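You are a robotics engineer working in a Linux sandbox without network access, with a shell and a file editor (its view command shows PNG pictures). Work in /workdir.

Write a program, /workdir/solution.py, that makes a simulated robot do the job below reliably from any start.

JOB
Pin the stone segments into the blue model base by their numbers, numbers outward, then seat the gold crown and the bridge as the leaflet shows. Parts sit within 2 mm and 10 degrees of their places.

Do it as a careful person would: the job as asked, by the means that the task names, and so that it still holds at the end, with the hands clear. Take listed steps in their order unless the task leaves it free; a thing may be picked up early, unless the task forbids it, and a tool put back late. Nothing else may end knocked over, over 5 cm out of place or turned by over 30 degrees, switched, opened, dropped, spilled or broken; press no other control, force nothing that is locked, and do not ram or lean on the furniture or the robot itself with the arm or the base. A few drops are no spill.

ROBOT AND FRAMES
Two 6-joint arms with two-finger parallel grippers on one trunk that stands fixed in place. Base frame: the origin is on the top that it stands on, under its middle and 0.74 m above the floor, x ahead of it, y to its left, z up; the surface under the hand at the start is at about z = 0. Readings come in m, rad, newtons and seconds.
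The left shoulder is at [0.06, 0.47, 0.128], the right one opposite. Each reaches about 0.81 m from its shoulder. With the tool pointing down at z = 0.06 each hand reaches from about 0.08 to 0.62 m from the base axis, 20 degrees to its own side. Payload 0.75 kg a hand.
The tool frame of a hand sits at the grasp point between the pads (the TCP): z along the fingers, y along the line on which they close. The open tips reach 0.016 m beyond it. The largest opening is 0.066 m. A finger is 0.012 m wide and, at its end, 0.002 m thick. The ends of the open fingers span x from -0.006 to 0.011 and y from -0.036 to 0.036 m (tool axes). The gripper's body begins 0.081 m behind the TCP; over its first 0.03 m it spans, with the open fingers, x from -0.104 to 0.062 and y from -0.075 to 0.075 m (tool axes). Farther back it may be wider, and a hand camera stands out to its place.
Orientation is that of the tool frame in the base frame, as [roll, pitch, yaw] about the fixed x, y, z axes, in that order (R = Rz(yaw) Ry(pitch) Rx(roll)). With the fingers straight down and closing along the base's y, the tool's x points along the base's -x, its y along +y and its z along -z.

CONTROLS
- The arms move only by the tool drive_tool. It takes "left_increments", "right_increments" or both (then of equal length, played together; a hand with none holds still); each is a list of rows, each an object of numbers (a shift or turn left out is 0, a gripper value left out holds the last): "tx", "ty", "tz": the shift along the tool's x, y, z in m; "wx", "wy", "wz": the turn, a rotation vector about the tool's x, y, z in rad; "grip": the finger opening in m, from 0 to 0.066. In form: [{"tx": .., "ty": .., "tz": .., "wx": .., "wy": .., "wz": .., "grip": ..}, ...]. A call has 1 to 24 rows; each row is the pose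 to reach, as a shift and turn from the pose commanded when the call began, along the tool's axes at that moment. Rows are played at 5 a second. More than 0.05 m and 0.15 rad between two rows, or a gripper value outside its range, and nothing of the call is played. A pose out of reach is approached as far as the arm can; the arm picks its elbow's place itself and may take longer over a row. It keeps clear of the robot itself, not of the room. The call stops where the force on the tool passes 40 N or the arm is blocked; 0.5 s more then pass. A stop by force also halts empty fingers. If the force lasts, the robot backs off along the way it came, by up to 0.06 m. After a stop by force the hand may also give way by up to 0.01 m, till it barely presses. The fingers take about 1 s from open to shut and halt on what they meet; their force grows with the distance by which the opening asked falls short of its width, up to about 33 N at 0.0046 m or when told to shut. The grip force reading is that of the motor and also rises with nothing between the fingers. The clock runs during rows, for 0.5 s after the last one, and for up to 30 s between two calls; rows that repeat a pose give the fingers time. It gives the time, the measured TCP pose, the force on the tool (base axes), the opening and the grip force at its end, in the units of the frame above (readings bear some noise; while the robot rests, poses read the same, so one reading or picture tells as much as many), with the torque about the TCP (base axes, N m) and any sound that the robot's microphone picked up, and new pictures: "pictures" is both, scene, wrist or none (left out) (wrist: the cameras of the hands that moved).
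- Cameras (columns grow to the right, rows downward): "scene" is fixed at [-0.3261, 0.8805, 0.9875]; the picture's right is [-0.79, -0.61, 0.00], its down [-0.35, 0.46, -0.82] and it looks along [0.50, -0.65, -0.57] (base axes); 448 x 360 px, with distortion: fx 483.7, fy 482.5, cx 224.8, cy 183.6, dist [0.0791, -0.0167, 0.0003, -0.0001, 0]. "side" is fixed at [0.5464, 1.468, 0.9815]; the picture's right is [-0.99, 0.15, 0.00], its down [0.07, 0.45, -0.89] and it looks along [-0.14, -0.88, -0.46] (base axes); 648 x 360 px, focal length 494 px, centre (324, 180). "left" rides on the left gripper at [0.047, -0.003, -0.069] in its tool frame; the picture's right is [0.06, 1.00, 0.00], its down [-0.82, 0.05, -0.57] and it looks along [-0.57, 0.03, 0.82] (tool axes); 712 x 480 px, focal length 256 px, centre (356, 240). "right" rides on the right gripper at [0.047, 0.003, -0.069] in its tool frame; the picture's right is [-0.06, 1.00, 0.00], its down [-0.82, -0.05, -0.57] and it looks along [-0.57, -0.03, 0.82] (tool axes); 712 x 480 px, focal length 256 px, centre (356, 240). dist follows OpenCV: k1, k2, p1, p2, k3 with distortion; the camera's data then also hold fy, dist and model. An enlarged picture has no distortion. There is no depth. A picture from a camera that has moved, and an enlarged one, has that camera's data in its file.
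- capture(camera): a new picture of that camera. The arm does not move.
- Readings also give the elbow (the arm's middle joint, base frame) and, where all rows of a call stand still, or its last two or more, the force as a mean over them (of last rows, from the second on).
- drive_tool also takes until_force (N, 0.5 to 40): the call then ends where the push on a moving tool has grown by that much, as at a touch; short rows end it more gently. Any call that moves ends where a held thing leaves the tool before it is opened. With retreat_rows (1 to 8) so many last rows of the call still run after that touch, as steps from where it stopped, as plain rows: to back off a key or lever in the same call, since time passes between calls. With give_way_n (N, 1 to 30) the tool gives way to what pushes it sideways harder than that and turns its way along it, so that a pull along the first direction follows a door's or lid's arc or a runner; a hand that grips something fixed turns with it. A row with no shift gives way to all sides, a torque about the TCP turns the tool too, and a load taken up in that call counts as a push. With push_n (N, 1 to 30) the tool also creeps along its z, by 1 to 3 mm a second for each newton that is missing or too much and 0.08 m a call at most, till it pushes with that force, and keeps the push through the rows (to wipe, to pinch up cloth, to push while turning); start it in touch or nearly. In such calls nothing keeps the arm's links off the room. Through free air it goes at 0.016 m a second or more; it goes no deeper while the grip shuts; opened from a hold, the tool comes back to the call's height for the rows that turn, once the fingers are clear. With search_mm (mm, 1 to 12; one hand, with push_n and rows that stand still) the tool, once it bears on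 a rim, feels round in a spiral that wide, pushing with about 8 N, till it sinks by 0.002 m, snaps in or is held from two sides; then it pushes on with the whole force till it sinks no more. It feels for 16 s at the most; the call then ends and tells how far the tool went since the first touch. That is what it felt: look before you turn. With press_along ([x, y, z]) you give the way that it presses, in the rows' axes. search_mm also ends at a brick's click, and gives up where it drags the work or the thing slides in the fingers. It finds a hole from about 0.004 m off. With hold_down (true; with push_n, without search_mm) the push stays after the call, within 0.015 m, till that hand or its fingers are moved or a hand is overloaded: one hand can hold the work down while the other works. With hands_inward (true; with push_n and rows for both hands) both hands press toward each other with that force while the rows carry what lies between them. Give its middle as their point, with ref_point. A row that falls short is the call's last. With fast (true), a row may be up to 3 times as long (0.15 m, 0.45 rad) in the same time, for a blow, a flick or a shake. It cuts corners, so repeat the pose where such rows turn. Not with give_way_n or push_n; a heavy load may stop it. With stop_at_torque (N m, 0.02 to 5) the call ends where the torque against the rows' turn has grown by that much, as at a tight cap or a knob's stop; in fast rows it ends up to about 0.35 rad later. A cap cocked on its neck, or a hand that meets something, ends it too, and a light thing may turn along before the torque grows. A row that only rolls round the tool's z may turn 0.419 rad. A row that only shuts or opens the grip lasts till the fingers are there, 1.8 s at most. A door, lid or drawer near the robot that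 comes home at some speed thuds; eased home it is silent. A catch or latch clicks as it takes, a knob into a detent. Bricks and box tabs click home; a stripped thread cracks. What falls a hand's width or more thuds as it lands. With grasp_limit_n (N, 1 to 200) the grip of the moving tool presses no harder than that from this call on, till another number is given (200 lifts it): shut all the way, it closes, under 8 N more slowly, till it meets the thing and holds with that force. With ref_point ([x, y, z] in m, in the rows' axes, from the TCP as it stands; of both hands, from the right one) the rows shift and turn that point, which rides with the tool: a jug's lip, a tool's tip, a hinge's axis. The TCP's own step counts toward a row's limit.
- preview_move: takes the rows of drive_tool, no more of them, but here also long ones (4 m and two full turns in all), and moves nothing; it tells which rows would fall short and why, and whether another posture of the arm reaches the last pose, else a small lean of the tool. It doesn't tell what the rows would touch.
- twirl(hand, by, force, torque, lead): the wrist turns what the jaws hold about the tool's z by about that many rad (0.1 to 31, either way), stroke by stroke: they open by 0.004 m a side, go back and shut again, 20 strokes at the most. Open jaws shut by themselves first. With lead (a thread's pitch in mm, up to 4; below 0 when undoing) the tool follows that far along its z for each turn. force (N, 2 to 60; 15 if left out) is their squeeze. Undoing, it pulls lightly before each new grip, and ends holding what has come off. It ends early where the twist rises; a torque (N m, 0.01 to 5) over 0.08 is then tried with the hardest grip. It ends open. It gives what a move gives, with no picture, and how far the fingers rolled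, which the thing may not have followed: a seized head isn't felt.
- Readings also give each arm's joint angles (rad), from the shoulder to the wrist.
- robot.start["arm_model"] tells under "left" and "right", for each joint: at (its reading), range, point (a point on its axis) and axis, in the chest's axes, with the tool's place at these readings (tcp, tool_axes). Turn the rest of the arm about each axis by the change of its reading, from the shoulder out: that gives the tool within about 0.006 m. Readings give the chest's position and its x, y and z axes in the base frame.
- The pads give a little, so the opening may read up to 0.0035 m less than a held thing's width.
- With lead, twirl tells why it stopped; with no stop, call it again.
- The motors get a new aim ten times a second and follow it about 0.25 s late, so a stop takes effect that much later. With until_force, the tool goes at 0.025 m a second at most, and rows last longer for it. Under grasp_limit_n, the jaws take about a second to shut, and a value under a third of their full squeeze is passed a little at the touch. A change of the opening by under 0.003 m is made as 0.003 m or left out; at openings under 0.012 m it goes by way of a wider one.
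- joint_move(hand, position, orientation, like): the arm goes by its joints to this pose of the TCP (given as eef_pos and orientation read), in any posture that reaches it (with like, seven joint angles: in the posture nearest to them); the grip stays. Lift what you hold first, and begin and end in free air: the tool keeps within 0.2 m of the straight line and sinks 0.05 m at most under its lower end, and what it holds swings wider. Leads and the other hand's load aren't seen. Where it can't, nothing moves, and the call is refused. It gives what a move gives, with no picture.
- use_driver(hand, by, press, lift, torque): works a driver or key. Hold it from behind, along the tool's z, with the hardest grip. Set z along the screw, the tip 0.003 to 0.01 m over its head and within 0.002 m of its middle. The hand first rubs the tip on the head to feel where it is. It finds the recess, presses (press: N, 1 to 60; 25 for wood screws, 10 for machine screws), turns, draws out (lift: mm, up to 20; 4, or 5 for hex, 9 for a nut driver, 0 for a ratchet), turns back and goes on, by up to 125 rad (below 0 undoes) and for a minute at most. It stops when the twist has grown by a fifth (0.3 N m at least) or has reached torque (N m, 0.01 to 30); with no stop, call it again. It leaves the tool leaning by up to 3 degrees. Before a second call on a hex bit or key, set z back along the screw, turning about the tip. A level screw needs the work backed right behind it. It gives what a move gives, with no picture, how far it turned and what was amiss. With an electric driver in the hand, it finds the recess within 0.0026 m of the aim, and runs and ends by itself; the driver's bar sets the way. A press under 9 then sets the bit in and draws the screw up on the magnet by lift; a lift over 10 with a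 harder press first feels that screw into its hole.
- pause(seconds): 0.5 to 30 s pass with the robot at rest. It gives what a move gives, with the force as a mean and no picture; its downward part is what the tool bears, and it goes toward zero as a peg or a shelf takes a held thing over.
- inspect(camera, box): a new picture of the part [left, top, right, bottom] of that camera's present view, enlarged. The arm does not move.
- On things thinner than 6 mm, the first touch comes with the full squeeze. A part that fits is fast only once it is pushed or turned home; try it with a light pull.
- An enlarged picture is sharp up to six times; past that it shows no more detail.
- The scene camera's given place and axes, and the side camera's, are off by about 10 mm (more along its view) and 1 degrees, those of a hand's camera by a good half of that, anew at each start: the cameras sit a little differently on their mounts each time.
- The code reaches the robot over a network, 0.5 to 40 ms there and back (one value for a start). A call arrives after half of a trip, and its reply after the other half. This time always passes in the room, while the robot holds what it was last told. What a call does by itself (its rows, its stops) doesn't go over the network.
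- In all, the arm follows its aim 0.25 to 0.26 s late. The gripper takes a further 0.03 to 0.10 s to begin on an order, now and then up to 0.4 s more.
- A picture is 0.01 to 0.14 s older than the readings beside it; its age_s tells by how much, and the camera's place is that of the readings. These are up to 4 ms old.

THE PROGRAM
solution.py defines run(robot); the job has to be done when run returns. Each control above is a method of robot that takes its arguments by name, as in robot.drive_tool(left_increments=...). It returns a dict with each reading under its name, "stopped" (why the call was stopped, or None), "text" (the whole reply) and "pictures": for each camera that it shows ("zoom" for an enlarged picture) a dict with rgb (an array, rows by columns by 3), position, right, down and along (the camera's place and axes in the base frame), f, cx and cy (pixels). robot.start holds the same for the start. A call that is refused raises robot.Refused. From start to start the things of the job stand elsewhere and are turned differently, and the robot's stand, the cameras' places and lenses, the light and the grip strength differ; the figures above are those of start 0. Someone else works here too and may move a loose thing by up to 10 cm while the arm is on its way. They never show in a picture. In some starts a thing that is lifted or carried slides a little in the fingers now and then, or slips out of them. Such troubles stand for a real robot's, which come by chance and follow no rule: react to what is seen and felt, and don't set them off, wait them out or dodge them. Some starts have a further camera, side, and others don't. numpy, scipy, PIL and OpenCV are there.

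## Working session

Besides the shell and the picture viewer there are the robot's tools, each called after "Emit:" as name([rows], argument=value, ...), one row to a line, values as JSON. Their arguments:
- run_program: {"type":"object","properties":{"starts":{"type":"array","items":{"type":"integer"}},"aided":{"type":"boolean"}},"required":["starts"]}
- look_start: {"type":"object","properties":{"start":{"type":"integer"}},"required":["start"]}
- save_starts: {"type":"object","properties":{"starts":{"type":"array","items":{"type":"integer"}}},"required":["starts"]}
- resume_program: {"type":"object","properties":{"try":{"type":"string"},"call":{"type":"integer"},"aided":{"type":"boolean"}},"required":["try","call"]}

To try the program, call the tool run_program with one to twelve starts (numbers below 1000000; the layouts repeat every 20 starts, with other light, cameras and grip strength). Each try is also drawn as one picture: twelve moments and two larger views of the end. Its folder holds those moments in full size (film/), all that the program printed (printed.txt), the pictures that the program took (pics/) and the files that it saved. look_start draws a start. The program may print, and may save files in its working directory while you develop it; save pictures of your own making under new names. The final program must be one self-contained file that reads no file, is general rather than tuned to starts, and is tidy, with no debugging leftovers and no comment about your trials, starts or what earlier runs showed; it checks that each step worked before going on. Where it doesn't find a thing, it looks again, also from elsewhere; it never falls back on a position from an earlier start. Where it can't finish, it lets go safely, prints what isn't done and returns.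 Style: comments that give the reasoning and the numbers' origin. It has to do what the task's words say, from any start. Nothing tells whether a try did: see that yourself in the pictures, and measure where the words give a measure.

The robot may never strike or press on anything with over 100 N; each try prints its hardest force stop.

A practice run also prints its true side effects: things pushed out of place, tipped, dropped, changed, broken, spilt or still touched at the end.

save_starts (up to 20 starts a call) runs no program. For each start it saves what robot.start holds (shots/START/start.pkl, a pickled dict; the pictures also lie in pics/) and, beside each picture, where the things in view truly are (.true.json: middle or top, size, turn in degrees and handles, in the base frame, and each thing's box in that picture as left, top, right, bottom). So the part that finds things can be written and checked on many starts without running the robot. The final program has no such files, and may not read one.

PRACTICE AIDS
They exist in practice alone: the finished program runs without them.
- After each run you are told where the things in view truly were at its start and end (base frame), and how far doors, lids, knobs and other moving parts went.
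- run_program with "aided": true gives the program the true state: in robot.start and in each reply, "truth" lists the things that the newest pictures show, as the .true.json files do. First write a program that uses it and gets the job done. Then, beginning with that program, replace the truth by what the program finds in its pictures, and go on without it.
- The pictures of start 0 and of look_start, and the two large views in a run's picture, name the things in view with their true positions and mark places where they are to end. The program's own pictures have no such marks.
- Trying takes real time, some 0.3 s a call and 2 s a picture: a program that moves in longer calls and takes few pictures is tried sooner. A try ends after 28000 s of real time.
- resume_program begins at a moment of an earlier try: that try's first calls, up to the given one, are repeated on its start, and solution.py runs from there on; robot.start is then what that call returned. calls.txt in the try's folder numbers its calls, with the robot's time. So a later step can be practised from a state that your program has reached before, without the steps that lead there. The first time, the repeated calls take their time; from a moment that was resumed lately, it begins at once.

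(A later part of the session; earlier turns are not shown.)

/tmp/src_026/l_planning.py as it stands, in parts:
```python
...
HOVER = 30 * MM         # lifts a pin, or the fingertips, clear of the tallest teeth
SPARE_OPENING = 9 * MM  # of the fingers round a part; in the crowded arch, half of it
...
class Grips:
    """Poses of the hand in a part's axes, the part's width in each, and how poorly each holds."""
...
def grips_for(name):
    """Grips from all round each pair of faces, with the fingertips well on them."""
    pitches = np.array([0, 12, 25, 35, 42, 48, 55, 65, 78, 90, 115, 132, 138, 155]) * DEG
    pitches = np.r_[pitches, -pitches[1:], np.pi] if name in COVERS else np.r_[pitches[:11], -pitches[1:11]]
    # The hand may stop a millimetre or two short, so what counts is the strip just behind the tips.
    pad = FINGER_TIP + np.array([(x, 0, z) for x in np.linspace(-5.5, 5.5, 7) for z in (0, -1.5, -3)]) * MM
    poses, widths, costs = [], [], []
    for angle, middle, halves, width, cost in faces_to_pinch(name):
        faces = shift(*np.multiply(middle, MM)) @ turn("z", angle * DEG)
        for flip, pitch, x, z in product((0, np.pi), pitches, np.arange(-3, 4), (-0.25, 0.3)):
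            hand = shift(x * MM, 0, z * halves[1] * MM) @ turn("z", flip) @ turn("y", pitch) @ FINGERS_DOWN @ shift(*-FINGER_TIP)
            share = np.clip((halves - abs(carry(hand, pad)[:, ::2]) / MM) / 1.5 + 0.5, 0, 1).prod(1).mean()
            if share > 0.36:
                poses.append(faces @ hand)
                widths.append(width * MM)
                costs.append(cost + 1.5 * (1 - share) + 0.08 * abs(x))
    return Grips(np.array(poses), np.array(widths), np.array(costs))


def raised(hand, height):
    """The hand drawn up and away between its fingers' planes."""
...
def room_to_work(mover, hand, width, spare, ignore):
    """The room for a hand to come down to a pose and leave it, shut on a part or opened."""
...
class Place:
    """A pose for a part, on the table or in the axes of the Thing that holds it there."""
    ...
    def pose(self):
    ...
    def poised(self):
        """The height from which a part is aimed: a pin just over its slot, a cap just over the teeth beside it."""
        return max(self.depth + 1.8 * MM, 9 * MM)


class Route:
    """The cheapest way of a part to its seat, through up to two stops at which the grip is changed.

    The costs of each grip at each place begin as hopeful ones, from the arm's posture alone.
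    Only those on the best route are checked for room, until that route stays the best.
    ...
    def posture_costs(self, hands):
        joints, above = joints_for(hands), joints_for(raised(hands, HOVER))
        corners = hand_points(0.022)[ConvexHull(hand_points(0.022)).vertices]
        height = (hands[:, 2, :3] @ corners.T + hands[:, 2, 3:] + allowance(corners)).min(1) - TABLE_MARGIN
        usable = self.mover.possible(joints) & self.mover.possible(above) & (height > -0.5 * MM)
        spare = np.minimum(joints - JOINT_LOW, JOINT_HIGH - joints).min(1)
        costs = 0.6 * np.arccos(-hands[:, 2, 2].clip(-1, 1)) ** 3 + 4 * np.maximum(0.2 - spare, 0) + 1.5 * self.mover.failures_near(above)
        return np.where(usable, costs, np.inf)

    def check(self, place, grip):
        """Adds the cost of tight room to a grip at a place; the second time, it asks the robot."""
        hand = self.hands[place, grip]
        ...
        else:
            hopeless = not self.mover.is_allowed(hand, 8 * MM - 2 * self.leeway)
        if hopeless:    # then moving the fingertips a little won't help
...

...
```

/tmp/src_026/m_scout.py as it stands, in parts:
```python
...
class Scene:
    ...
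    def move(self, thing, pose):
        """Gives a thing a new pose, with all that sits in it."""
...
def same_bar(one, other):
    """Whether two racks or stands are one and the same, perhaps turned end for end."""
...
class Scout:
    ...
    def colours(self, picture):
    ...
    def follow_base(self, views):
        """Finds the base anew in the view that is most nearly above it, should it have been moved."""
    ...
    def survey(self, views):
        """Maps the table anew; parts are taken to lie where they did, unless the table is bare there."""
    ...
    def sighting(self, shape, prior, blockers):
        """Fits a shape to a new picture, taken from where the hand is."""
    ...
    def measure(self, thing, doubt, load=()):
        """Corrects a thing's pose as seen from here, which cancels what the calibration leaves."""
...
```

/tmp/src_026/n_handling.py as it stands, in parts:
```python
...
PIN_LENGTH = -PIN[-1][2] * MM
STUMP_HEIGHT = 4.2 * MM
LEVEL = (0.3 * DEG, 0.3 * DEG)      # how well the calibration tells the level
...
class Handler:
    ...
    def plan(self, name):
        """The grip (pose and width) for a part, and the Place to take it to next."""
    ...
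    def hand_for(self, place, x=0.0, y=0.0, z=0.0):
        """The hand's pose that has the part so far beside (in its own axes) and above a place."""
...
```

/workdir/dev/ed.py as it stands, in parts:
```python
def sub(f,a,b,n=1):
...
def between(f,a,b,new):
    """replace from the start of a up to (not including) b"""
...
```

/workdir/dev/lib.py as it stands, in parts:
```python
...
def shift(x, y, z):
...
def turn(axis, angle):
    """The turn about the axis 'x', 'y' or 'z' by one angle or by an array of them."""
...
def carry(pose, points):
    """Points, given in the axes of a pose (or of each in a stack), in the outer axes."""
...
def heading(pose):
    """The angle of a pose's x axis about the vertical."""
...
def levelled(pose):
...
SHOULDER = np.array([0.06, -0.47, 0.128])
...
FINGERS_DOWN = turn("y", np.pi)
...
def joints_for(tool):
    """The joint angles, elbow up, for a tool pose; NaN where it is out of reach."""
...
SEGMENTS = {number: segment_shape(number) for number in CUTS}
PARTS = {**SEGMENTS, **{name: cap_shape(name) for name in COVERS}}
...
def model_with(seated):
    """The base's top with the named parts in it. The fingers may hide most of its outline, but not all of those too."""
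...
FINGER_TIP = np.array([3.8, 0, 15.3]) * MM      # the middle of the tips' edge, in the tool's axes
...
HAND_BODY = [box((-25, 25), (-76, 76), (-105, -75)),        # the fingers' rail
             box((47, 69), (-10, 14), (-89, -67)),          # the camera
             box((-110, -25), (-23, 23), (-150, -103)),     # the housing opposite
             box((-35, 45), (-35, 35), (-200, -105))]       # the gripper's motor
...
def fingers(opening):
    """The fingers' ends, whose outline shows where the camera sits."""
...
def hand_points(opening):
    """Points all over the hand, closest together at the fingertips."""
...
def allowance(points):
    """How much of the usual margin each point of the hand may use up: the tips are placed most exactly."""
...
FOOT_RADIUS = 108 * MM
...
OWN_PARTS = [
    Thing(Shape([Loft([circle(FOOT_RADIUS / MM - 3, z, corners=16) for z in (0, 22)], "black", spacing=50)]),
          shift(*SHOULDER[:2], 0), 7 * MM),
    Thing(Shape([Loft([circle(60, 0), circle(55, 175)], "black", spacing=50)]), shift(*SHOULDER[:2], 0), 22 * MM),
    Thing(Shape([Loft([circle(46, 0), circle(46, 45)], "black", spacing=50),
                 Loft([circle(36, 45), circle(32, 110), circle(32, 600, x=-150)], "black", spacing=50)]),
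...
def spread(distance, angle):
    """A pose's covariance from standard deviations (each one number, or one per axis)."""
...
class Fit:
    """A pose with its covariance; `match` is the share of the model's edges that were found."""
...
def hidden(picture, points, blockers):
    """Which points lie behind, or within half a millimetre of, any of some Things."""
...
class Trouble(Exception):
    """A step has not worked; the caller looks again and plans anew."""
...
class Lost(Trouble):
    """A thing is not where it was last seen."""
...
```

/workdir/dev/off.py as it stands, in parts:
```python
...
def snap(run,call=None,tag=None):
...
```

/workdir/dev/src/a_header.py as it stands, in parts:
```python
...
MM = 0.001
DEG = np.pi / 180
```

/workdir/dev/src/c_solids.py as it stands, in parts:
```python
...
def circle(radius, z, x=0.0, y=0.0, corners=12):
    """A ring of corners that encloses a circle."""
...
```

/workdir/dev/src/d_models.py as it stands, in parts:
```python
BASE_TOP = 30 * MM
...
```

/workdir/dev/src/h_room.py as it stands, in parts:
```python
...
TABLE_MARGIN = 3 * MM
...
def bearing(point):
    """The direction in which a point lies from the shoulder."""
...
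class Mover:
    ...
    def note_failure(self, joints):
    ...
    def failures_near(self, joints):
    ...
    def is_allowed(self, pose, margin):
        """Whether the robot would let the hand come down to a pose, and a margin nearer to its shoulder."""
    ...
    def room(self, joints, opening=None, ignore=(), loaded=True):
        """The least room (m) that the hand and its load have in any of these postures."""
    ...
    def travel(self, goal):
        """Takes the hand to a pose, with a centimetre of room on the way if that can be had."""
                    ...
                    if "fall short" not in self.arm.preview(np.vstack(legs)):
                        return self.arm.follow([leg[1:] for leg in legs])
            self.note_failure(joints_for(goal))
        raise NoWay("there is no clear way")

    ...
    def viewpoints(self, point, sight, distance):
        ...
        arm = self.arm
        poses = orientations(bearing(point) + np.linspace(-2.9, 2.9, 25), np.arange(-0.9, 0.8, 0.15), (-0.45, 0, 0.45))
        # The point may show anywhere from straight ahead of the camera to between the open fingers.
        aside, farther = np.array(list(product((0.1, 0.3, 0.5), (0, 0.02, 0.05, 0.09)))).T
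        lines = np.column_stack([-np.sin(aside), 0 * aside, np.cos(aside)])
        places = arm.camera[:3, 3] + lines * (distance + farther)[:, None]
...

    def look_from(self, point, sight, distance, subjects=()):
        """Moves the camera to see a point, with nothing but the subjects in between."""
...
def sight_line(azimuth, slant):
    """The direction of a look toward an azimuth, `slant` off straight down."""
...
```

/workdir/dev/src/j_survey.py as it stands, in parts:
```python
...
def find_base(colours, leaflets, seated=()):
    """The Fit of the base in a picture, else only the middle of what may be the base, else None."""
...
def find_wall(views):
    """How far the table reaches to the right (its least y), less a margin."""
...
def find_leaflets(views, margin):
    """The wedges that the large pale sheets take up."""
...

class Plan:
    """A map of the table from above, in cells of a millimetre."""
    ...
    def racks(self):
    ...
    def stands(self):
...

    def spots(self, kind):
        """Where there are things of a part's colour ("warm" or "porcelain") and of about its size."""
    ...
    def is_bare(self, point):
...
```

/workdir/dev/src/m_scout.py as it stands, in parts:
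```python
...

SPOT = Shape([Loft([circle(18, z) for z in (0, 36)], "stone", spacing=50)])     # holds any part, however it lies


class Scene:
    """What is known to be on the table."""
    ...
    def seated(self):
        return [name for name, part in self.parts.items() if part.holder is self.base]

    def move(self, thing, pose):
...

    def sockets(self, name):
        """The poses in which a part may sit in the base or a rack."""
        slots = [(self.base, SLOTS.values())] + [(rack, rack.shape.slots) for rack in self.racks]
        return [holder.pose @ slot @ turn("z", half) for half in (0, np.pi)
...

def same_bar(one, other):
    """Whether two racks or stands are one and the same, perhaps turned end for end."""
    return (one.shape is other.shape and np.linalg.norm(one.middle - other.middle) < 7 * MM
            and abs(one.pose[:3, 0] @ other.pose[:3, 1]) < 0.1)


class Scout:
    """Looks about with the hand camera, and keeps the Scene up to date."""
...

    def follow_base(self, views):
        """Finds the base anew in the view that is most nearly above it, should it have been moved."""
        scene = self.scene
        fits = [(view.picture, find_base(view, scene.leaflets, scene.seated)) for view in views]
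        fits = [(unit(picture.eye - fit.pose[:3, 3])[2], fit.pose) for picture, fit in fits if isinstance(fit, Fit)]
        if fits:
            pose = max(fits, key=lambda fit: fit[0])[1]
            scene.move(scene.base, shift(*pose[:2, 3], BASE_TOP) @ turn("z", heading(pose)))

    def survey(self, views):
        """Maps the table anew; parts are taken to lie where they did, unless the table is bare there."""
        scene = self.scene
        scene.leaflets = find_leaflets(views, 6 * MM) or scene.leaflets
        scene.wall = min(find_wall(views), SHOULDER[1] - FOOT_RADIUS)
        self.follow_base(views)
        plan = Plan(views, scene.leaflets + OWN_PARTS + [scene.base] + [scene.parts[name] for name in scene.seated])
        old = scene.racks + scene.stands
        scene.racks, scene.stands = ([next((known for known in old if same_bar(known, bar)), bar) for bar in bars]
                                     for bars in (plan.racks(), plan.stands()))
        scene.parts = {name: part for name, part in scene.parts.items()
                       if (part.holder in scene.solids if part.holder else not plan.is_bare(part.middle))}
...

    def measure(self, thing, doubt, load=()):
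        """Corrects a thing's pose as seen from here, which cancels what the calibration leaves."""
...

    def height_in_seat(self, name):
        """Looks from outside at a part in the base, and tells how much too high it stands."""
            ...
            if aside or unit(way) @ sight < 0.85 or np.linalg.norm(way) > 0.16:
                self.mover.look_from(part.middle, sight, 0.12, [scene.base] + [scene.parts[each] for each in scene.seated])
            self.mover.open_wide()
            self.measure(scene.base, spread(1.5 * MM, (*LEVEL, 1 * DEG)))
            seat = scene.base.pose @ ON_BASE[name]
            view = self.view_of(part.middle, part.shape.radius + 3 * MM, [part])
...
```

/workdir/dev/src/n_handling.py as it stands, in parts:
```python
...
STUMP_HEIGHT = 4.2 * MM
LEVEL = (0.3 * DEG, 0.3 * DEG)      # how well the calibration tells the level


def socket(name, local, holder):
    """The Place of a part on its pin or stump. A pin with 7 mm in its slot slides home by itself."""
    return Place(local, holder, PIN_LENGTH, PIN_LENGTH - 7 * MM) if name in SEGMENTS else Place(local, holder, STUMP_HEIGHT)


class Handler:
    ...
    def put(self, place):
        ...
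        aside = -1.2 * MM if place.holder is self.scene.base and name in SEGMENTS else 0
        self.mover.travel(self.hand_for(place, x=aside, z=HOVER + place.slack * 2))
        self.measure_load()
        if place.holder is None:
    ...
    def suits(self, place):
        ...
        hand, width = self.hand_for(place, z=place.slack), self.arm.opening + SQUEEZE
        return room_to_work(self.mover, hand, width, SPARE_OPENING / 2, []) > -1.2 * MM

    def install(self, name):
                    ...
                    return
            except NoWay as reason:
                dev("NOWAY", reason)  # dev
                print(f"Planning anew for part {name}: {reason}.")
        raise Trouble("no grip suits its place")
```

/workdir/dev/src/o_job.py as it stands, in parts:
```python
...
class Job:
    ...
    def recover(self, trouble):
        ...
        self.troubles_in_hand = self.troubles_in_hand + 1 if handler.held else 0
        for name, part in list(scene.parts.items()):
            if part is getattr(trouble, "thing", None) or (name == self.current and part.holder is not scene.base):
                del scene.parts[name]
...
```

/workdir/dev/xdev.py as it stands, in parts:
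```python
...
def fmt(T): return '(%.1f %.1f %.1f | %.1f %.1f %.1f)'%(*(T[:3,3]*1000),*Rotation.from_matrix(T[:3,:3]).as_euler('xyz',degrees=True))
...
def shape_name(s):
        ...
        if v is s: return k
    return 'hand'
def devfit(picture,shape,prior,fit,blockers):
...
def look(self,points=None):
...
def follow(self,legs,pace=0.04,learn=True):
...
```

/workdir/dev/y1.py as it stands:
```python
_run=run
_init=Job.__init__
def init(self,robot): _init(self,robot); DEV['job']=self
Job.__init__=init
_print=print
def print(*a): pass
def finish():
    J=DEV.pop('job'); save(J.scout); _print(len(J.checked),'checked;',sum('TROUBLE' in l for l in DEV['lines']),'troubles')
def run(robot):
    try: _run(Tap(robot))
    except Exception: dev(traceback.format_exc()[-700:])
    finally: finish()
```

View /tmp/m.png

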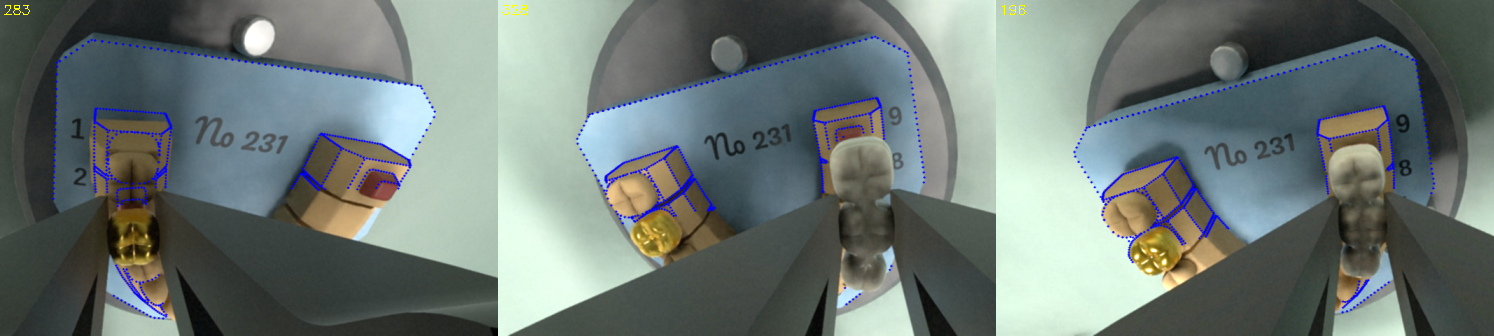

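```bash
cd /workdir/runs; f() { awk -v a=$2 -v b=$3 '$1>=a && $1<=b' $1/dev.txt | grep -v SNAP | cut -c1-110 | sed 's/  */ /g'; }; f 026_start10 303 309 | tail -4; f 026_start10 325 379 | grep -v "fit base"; f 026_start8 40 107 | grep view | tr '\n' ';' | cut -c1-900; cd ../dev; python3 vw.py 026_start10 4 0.5 84 r90 r91 96 98 100 101 103
```

```text
 303 445s p83 == 5
 305 445s p83 plan 5 cost 0.9 tilt 11 w 16 to base
 309 453s p84 fit 5 m0.02 n249 (-1.6 0.9 0.1 | -0.9 -1.5 -0.1)
 309 453s p84 TROUBLE something is no longer in its place
 326 469s p89 survey 2 1 1 6 3 -0.578
 329 475s p90 view 5 [0.89] 495 999 True
 332 480s p91 view 5 [0.89 0.89] 999 999 True
 332 480s p91 ['1', '2', '3', '4', '5', '6', '7', '8', '9', 'bridge', 'crown']
 332 480s p91 == 5
 334 480s p91 plan 5 cost 2.4 tilt 55 w 16 to base
 339 490s p92 fit 5 m0.84 n339 (-0.2 -0.3 0.5 | -0.6 1.8 -0.7)
 343 496s p92 grip 15.5 of 16.2 15.5
 345 498s p93 fit 5 m0.89 n235 (0.6 0.4 0.0 | -0.3 -1.2 -0.2)
 349 508s p94 fit 5 m0.90 n235 (0.1 0.0 0.0 | 0.2 -0.5 0.2)
 353 510s p97 fit 5 m0.89 n235 (0.1 0.0 0.0 | 0.0 -0.1 -0.0)
 355 513s p97 over [ 0.1 0.3 12.7]
 356 514s p97 in [ 1. -0.9 8.5] [-0.7, -0.3, -0.6]
 357 516s p97 down [ 0. -0.2 3. ] [-0.1, -3.2, -1.1]
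 358 516s p98 fit 5 m0.84 n195 (0.1 0.1 0.0 | 0.2 0.1 0.1)
 358 516s p98 seen [ 0.1 -0.1 3. ]
 365 525s p100 fit 5 m0.96 n179 (-0.0 -0.7 0.5 | -2.9 -0.1 -0.4)
 365 525s p100 check 5 m0.96 (-0.0 -0.7 0.5 | -2.9 -0.1 -0.4) 0.91
 372 539s p101 pressed [0.0, -0.6, 10.1] (-2.0 -0.1 -1.5 | -0.1 -0.7 -0.3)
 379 550s p103 fit 5 m0.92 n177 (0.1 -0.2 -0.2 | 1.4 0.1 -0.5)
 379 550s p103 check 5 m0.92 (0.1 -0.2 -0.2 | 1.4 0.1 -0.5) 0.86
 379 550s p103 == 6
 47 55s p14 view 6 [0.96] 291 86 False; 51 65s p15 view 6 [0.96 0.98] 774 999 True; 55 72s p16 view 2 [0.99] 379 0 False; 59 85s p17 view 7 [0.76 0.01] -148 54 False; 63 108s p18 view 8 [0.94] 314 7 False; 66 116s p19 view 8 [0.94 0.96] 726 999 True; 69 122s p20 view 5 [0.91] 298 4 False; 72 129s p21 view 5 [0.91 0.87] 753 999 True; 75 134s p22 view 7 [0.9] 391 4 False; 78 142s p23 view 7 [0.9 0.93] 744 999 True; 81 148s p24 view 3 [0.83] 449 119 False; 85 160s p25 view 3 [0.83 0.95] 1070 999 True; 89 168s p26 view 4 [0.94] 306 4 False; 92 177s p27 view 4 [0.94 0.97] 833 999 True; 95 182s p28 view 2 [0.93] 465 1 False; 99 193s p29 view 9 [0.93 0.94] 938 66 True; 103 200s p30 view 1 [0.98] 424 3 False; 107 212s p31 view 1 [0.98 0.92] 937 81 True;
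```

View /tmp/m.png

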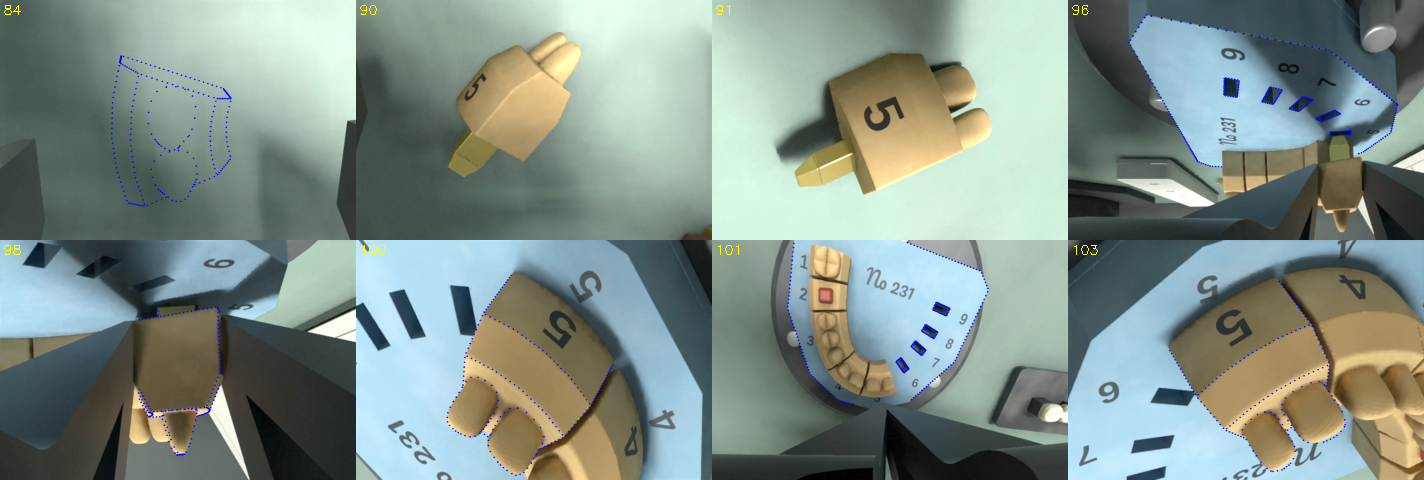

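```bash
cd /workdir/dev; cat > e_tmp.py <<'E'
from ed import *
# --- base
sub('m_scout.py','''        return [name for name, part in self.parts.items() if part.holder is self.base]
''','''        return tuple(name for name in PARTS if name in self.parts and self.parts[name].holder is self.base)

    @property
    def model(self):
        """The base and the parts in it."""
        return [self.base] + [self.parts[name] for name in self.seated]
''')
between('m_scout.py','    def follow_base(self','    def survey(self','''    def follow_base(self, views):
        """Looks at the base from above: where it was, and else wherever the views show its colour."""
        scene = self.scene
        for view in [None] + views:
            found = find_base(view, scene.leaflets, scene.seated) if view else scene.base.pose[:3, 3]
            with suppress(NoWay, Lost):
                if found is not None:
                    middle = found.pose[:3, 3] if isinstance(found, Fit) else found
                    self.mover.look_from(middle, sight_line(bearing(middle), 0.15), 0.18, scene.model)
                    if view:
                        found = find_base(self.colours(self.arm.look(middle + circle(0.075, 0))), scene.leaflets, scene.seated)
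                        if isinstance(found, Fit):
                            scene.move(scene.base, shift(*found.pose[:2, 3], BASE_TOP) @ turn("z", heading(found.pose)))
                    return self.measure(scene.base, spread(2.5 * MM, (*LEVEL, 2 * DEG)))
        raise Trouble("the base was not found")

''')
between('m_scout.py','        self.follow_base(views)\n','        scene.parts = {name: part','''        plan = Plan(views, scene.leaflets + OWN_PARTS + scene.model)
        scene.racks, scene.stands = plan.updated(scene.racks, plan.racks()), plan.updated(scene.stands, plan.stands())
''')
sub('m_scout.py','''        scene.leaflets = find_leaflets(views, 6 * MM) or scene.leaflets
        scene.wall = min(find_wall(views), SHOULDER[1] - FOOT_RADIUS)
''','''        scene.leaflets = find_leaflets(views, 6 * MM) or scene.leaflets
        scene.wall = min(find_wall(views), SHOULDER[1] - FOOT_RADIUS)
        self.follow_base(views)
''')
between('m_scout.py','def same_bar','class Scout','')
sub('j_survey.py','''class Plan:''','''def same_bar(one, other):
    """Whether two racks or stands are one and the same, perhaps turned end for end."""
    return (one.shape is other.shape and np.linalg.norm(one.middle - other.middle) < 7 * MM
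            and abs(one.pose[:3, 0] @ other.pose[:3, 1]) < 0.1)


class Plan:''')
sub('j_survey.py','''    def spots(self, kind):''','''    def updated(self, known, found):
        """The racks or stands that have been found, and the known ones that the fingers may have hidden."""
        new = [bar for bar in found if not any(same_bar(bar, old) for old in known)]
        return new + [old for old in known if not any(self.is_bare(carry(old.pose, (x, 0, 0))) for x in (-0.03, 0, 0.03))
                      and all(np.linalg.norm(old.middle - bar.middle) > 40 * MM for bar in new)]

    def spots(self, kind):''')
between('m_scout.py','    def measure(self, thing','    def height_in_seat','''    def measure(self, thing, doubt, apart=()):
        """Corrects a thing's pose as seen from here, which cancels what the calibration leaves.

        The base is seen as one with the parts in it, but for those that are to be kept apart.
        """
        scene, shape, whole = self.scene, thing.shape, [thing]
        if thing is scene.base:
            seated = tuple(name for name in scene.seated if scene.parts[name] not in apart)
            shape, whole = model_with(seated), whole + [scene.parts[name] for name in seated]
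        prior = Fit(thing.pose if isinstance(thing, Part) else levelled(thing.pose), doubt)
        fit = self.sighting(shape, prior, [other for other in {*scene.solids, *apart} if other not in whole])
        # In a wrong place, under 0.4 of the base's edges are found, and up to 0.65 of a small part's.
        if fit.match < (0.55 if thing is scene.base else 0.7):
            raise Lost(thing)
        scene.move(thing, fit.pose)

''')
sub('m_scout.py','''[scene.base] + [scene.parts[each] for each in scene.seated])''','''scene.model)''')
sub('m_scout.py','''spread(1.5 * MM, (*LEVEL, 1 * DEG)))
            seat''','''spread(1.5 * MM, (*LEVEL, 1 * DEG)), [part])
            seat''')
between('n_handling.py','LEVEL = (','\n\ndef socket','')
sub('m_scout.py','''class Scene:''','''LEVEL = (0.3 * DEG, 0.3 * DEG)      # how well the calibration tells the level


class Scene:''')
sub('m_scout.py','''however it lies


LEVEL''','''however it lies
LEVEL''')
sub('o_job.py','''        for name, part in list(scene.parts.items()):
            if part is getattr(trouble, "thing", None) or''','''        lost = getattr(trouble, "thing", None)
        scene.racks = [rack for rack in scene.racks if rack is not lost]
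        for name, part in list(scene.parts.items()):
            if part is lost or''')
# --- views with a load
sub('h_room.py','''        # The point may show anywhere from straight ahead of the camera to between the open fingers.
        aside, farther = np.array(list(product((0.1, 0.3, 0.5), (0, 0.02, 0.05, 0.09)))).T
''','''        # The point may show anywhere from straight ahead of the camera to between the fingers, if these are empty.
        aside, farther = np.array(list(product((-0.25, -0.1) if len(arm.load) else (0.1, 0.3, 0.5), (0, 0.02, 0.05, 0.09)))).T
''')
sub('h_room.py','''                        return self.arm.follow([leg[1:] for leg in legs])
            self.note_failure(joints_for(goal))
''','''                        return self.arm.follow([leg[1:] for leg in legs])
        self.note_failure(np.nan_to_num(joints_for(goal)))
''')
# --- caps
sub('n_handling.py','''    """The Place of a part on its pin or stump. A pin with 7 mm in its slot slides home by itself."""
    return Place(local, holder, PIN_LENGTH, PIN_LENGTH - 7 * MM) if name in SEGMENTS else Place(local, holder, STUMP_HEIGHT)
''','''    """The Place of a part on its pin or stump. With two thirds of that entered, it slides home by itself."""
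    depth = PIN_LENGTH if name in SEGMENTS else STUMP_HEIGHT
    return Place(local, holder, depth, 0.35 * depth)
''')
sub('n_handling.py','''        self.mover.travel(self.hand_for(place, x=aside, z=HOVER + place.slack * 2))
''','''        self.mover.travel(self.hand_for(place, x=aside, z=place.approach))
''')
sub('l_planning.py','''        return max(self.depth + 1.8 * MM, 9 * MM)
''','''        return max(self.depth + 1.8 * MM, 9 * MM)

    @property
    def approach(self):
        """The height at which a part arrives: a pin has to pass over the teeth, too."""
        return HOVER + 2 * self.slack
''')
sub('l_planning.py','''        joints, above = joints_for(hands), joints_for(raised(hands, HOVER))
        corners = hand_points(0.022)[ConvexHull(hand_points(0.022)).vertices]
        height = (hands[:, 2, :3] @ corners.T + hands[:, 2, 3:] + allowance(corners)).min(1) - TABLE_MARGIN
''','''        joints, above = joints_for(hands), joints_for(raised(hands, HOVER + 8 * MM))
        corners = hand_points(0.022)[ConvexHull(hand_points(0.022)).vertices]
        height = (hands[:, 2, :3] @ corners.T + hands[:, 2, 3:] + allowance(corners)).min(1) - TABLE_MARGIN
        # Within 0.12 m of the shoulder's axis, the robot may or may not let the fingers' rail pass.
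        inmost = np.linalg.norm(carry(hands, HAND_BODY[0].corners)[..., :2] - SHOULDER[:2], axis=-1).min(1)
''')
sub('l_planning.py','''        costs = 0.6 * np.arccos(-hands[:, 2, 2].clip(-1, 1)) ** 3 + 4 * np.maximum(0.2 - spare, 0) + 1.5 * self.mover.failures_near(above)
''','''        costs = (0.6 * np.arccos(-hands[:, 2, 2].clip(-1, 1)) ** 3 + 4 * np.maximum(0.2 - spare, 0)
                 + 50 * np.maximum(0.12 - inmost, 0) + 1.5 * self.mover.failures_near(above))
''')
sub('l_planning.py','8 * MM - 2 * self.leeway','12 * MM - 3 * self.leeway')
sub('n_handling.py','''        return room_to_work(self.mover, hand, width, SPARE_OPENING / 2, []) > -1.2 * MM
''','''        return (room_to_work(self.mover, hand, width, SPARE_OPENING / 2, []) > -1.2 * MM
                and self.mover.is_allowed(self.hand_for(place), 3 * MM))
''')
sub('n_handling.py','''            except NoWay as reason:
''','''            except NoWay as reason:
                place = None
''')
# --- end grips
sub('l_planning.py','''    return Grips(np.array(poses), np.array(widths), np.array(costs))
''','''    return Grips(np.array(poses), np.array(widths), np.array(costs)) + grips_by_ends(name)


def grips_by_ends(name):
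    """Grips on a part's top and its lowest end, only good for moving it from where no other grip has room."""
    low, high = PARTS[name].corners[:, 2].min(), PARTS[name].corners[:, 2].max()
    ends = shift(0, 0, (low + high) / 2) @ turn("x", np.pi / 2)
    # The tips have to get past the part's axis.
    poses = np.array([ends @ turn("y", pitch * DEG) @ turn("z", flip) @ FINGERS_DOWN @ shift(x * MM, 0, z * MM) @ shift(*-FINGER_TIP)
                      for pitch, flip, x, z in product(range(0, 360, 15), (0, np.pi), (-3, 0, 3), (1.8, 3.5))])
    return Grips(poses, np.full(len(poses), high - low), np.tile((4.0, 3.4, 3.7, 3.1, 4.0, 3.4), len(poses) // 6))
''')
E
python3 e_tmp.py; sed -i "s/    return 'hand'/    return 'base' if s.lofts[0].paint=='blue' else 'hand'/" xdev.py; python3 build.py; cat > t_p8.py <<'E'
from off import *
import sys
class R:
    class Refused(Exception): pass
    def preview_move(s,**k): return {'text':'every row is in reach'}
for run,tag,name in (('026_start2','install 8',8),('026_start9','install 8',8),('026_start5','install 7',7),('026_start8','install crown','crown'),('026_start8','install 8',8)):
    J=snap(run,tag=tag); J.arm.robot=R(); t=time.time()
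    try: g,w,p=J.handler.plan(name); print(fmt(J.scene.parts[name].pose@g),fmt(g@shift(*FINGER_TIP)),fmt(p.pose),'%.0fs'%(time.time()-t))
    except Trouble as e: print(e)
E
python3 t_p8.py
```

```text
 plan 8 cost 13.0 tilt 90 w 26 to table
(   80.6  -331.7   16.6 |  179.8  -24.9 -100.6) (   -0.1    -3.5    2.2 |   90.0    0.0  -60.0) (  393.4  -357.3    4.4 |   90.0  -86.8  -41.8) 5s
 plan 8 cost 12.9 tilt 90 w 26 to table
(  181.0  -408.5   16.6 | -179.9  -18.7 -150.3) (   -1.0     3.4    2.2 |  -90.0    0.0   75.0) (  181.2  -127.8    4.4 |   90.0  -86.8  -86.8) 4s
 plan 7 cost 8.8 tilt 55 w 16 to rack
(  306.2  -229.1   15.4 | -175.7  -35.2  -88.7) (    2.0     0.0    4.1 |  180.0   55.0   -0.0) (  232.3  -390.7   18.4 |   -0.0    0.1   90.5) 5s
 plan crown cost 1.7 tilt 25 w 11 to base
(  376.4   -74.1   43.3 | -179.5   24.9  -98.6) (    2.0     0.0    4.0 |  180.0   25.0  180.0) (  238.0  -211.3   46.9 |   -0.3    0.1   96.2) 4s
 plan 8 cost 9.4 tilt 89 w 16 to table
(  302.6  -296.4   20.0 |  177.2    0.2 -133.7) (    0.0     0.0    4.1 |    0.0  -90.0    0.0) (  397.4  -370.3    4.4 |   90.0  -86.8  -41.8) 6s<sys>:0: UserWarning: Gimbal lock detected. Setting third angle to zero since it is not possible to uniquely determine all angles.
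```

```bash
cd /workdir/dev; cat > e_tmp.py <<'E'
from ed import *
between('l_planning.py','    # The tips have to get past','\n\ndef raised','''    pitch, flip, x, z = np.array(list(product(np.arange(24) * 15 * DEG, (0, np.pi), (-3, 0, 3), (1.8, 3.5)))).T
    poses = ends @ turn("y", pitch) @ turn("z", flip) @ FINGERS_DOWN
    # The farther the tips get past the part's axis, the better.
    poses[:, :3, 3] = ends[:3, 3] + np.einsum("nij,nj->ni", poses[:, :3, :3], np.column_stack([x, 0 * x, z]) * MM - FINGER_TIP)
    return Grips(poses, np.full(len(poses), high - low), 4.4 + 0.1 * abs(x) - 0.35 * z)
''')
E
python3 e_tmp.py; python3 build.py xdev.py y1.py; python3 t_p8.py 2>&1 | head -4; rm -rf /tmp/src_027; cp -r src /tmp/src_027
```

```text
<sys>:0: UserWarning: Gimbal lock detected. Setting third angle to zero since it is not possible to uniquely determine all angles.
 plan 8 cost 13.0 tilt 90 w 26 to table
(   80.6  -331.7   16.6 |  179.8  -24.9 -100.6) (   -0.1    -3.5    2.2 |   90.0    0.0  -60.0) (  393.4  -357.3    4.4 |   90.0  -86.8  -41.8) 5s
 plan 8 cost 13.0 tilt 90 w 26 to table
```

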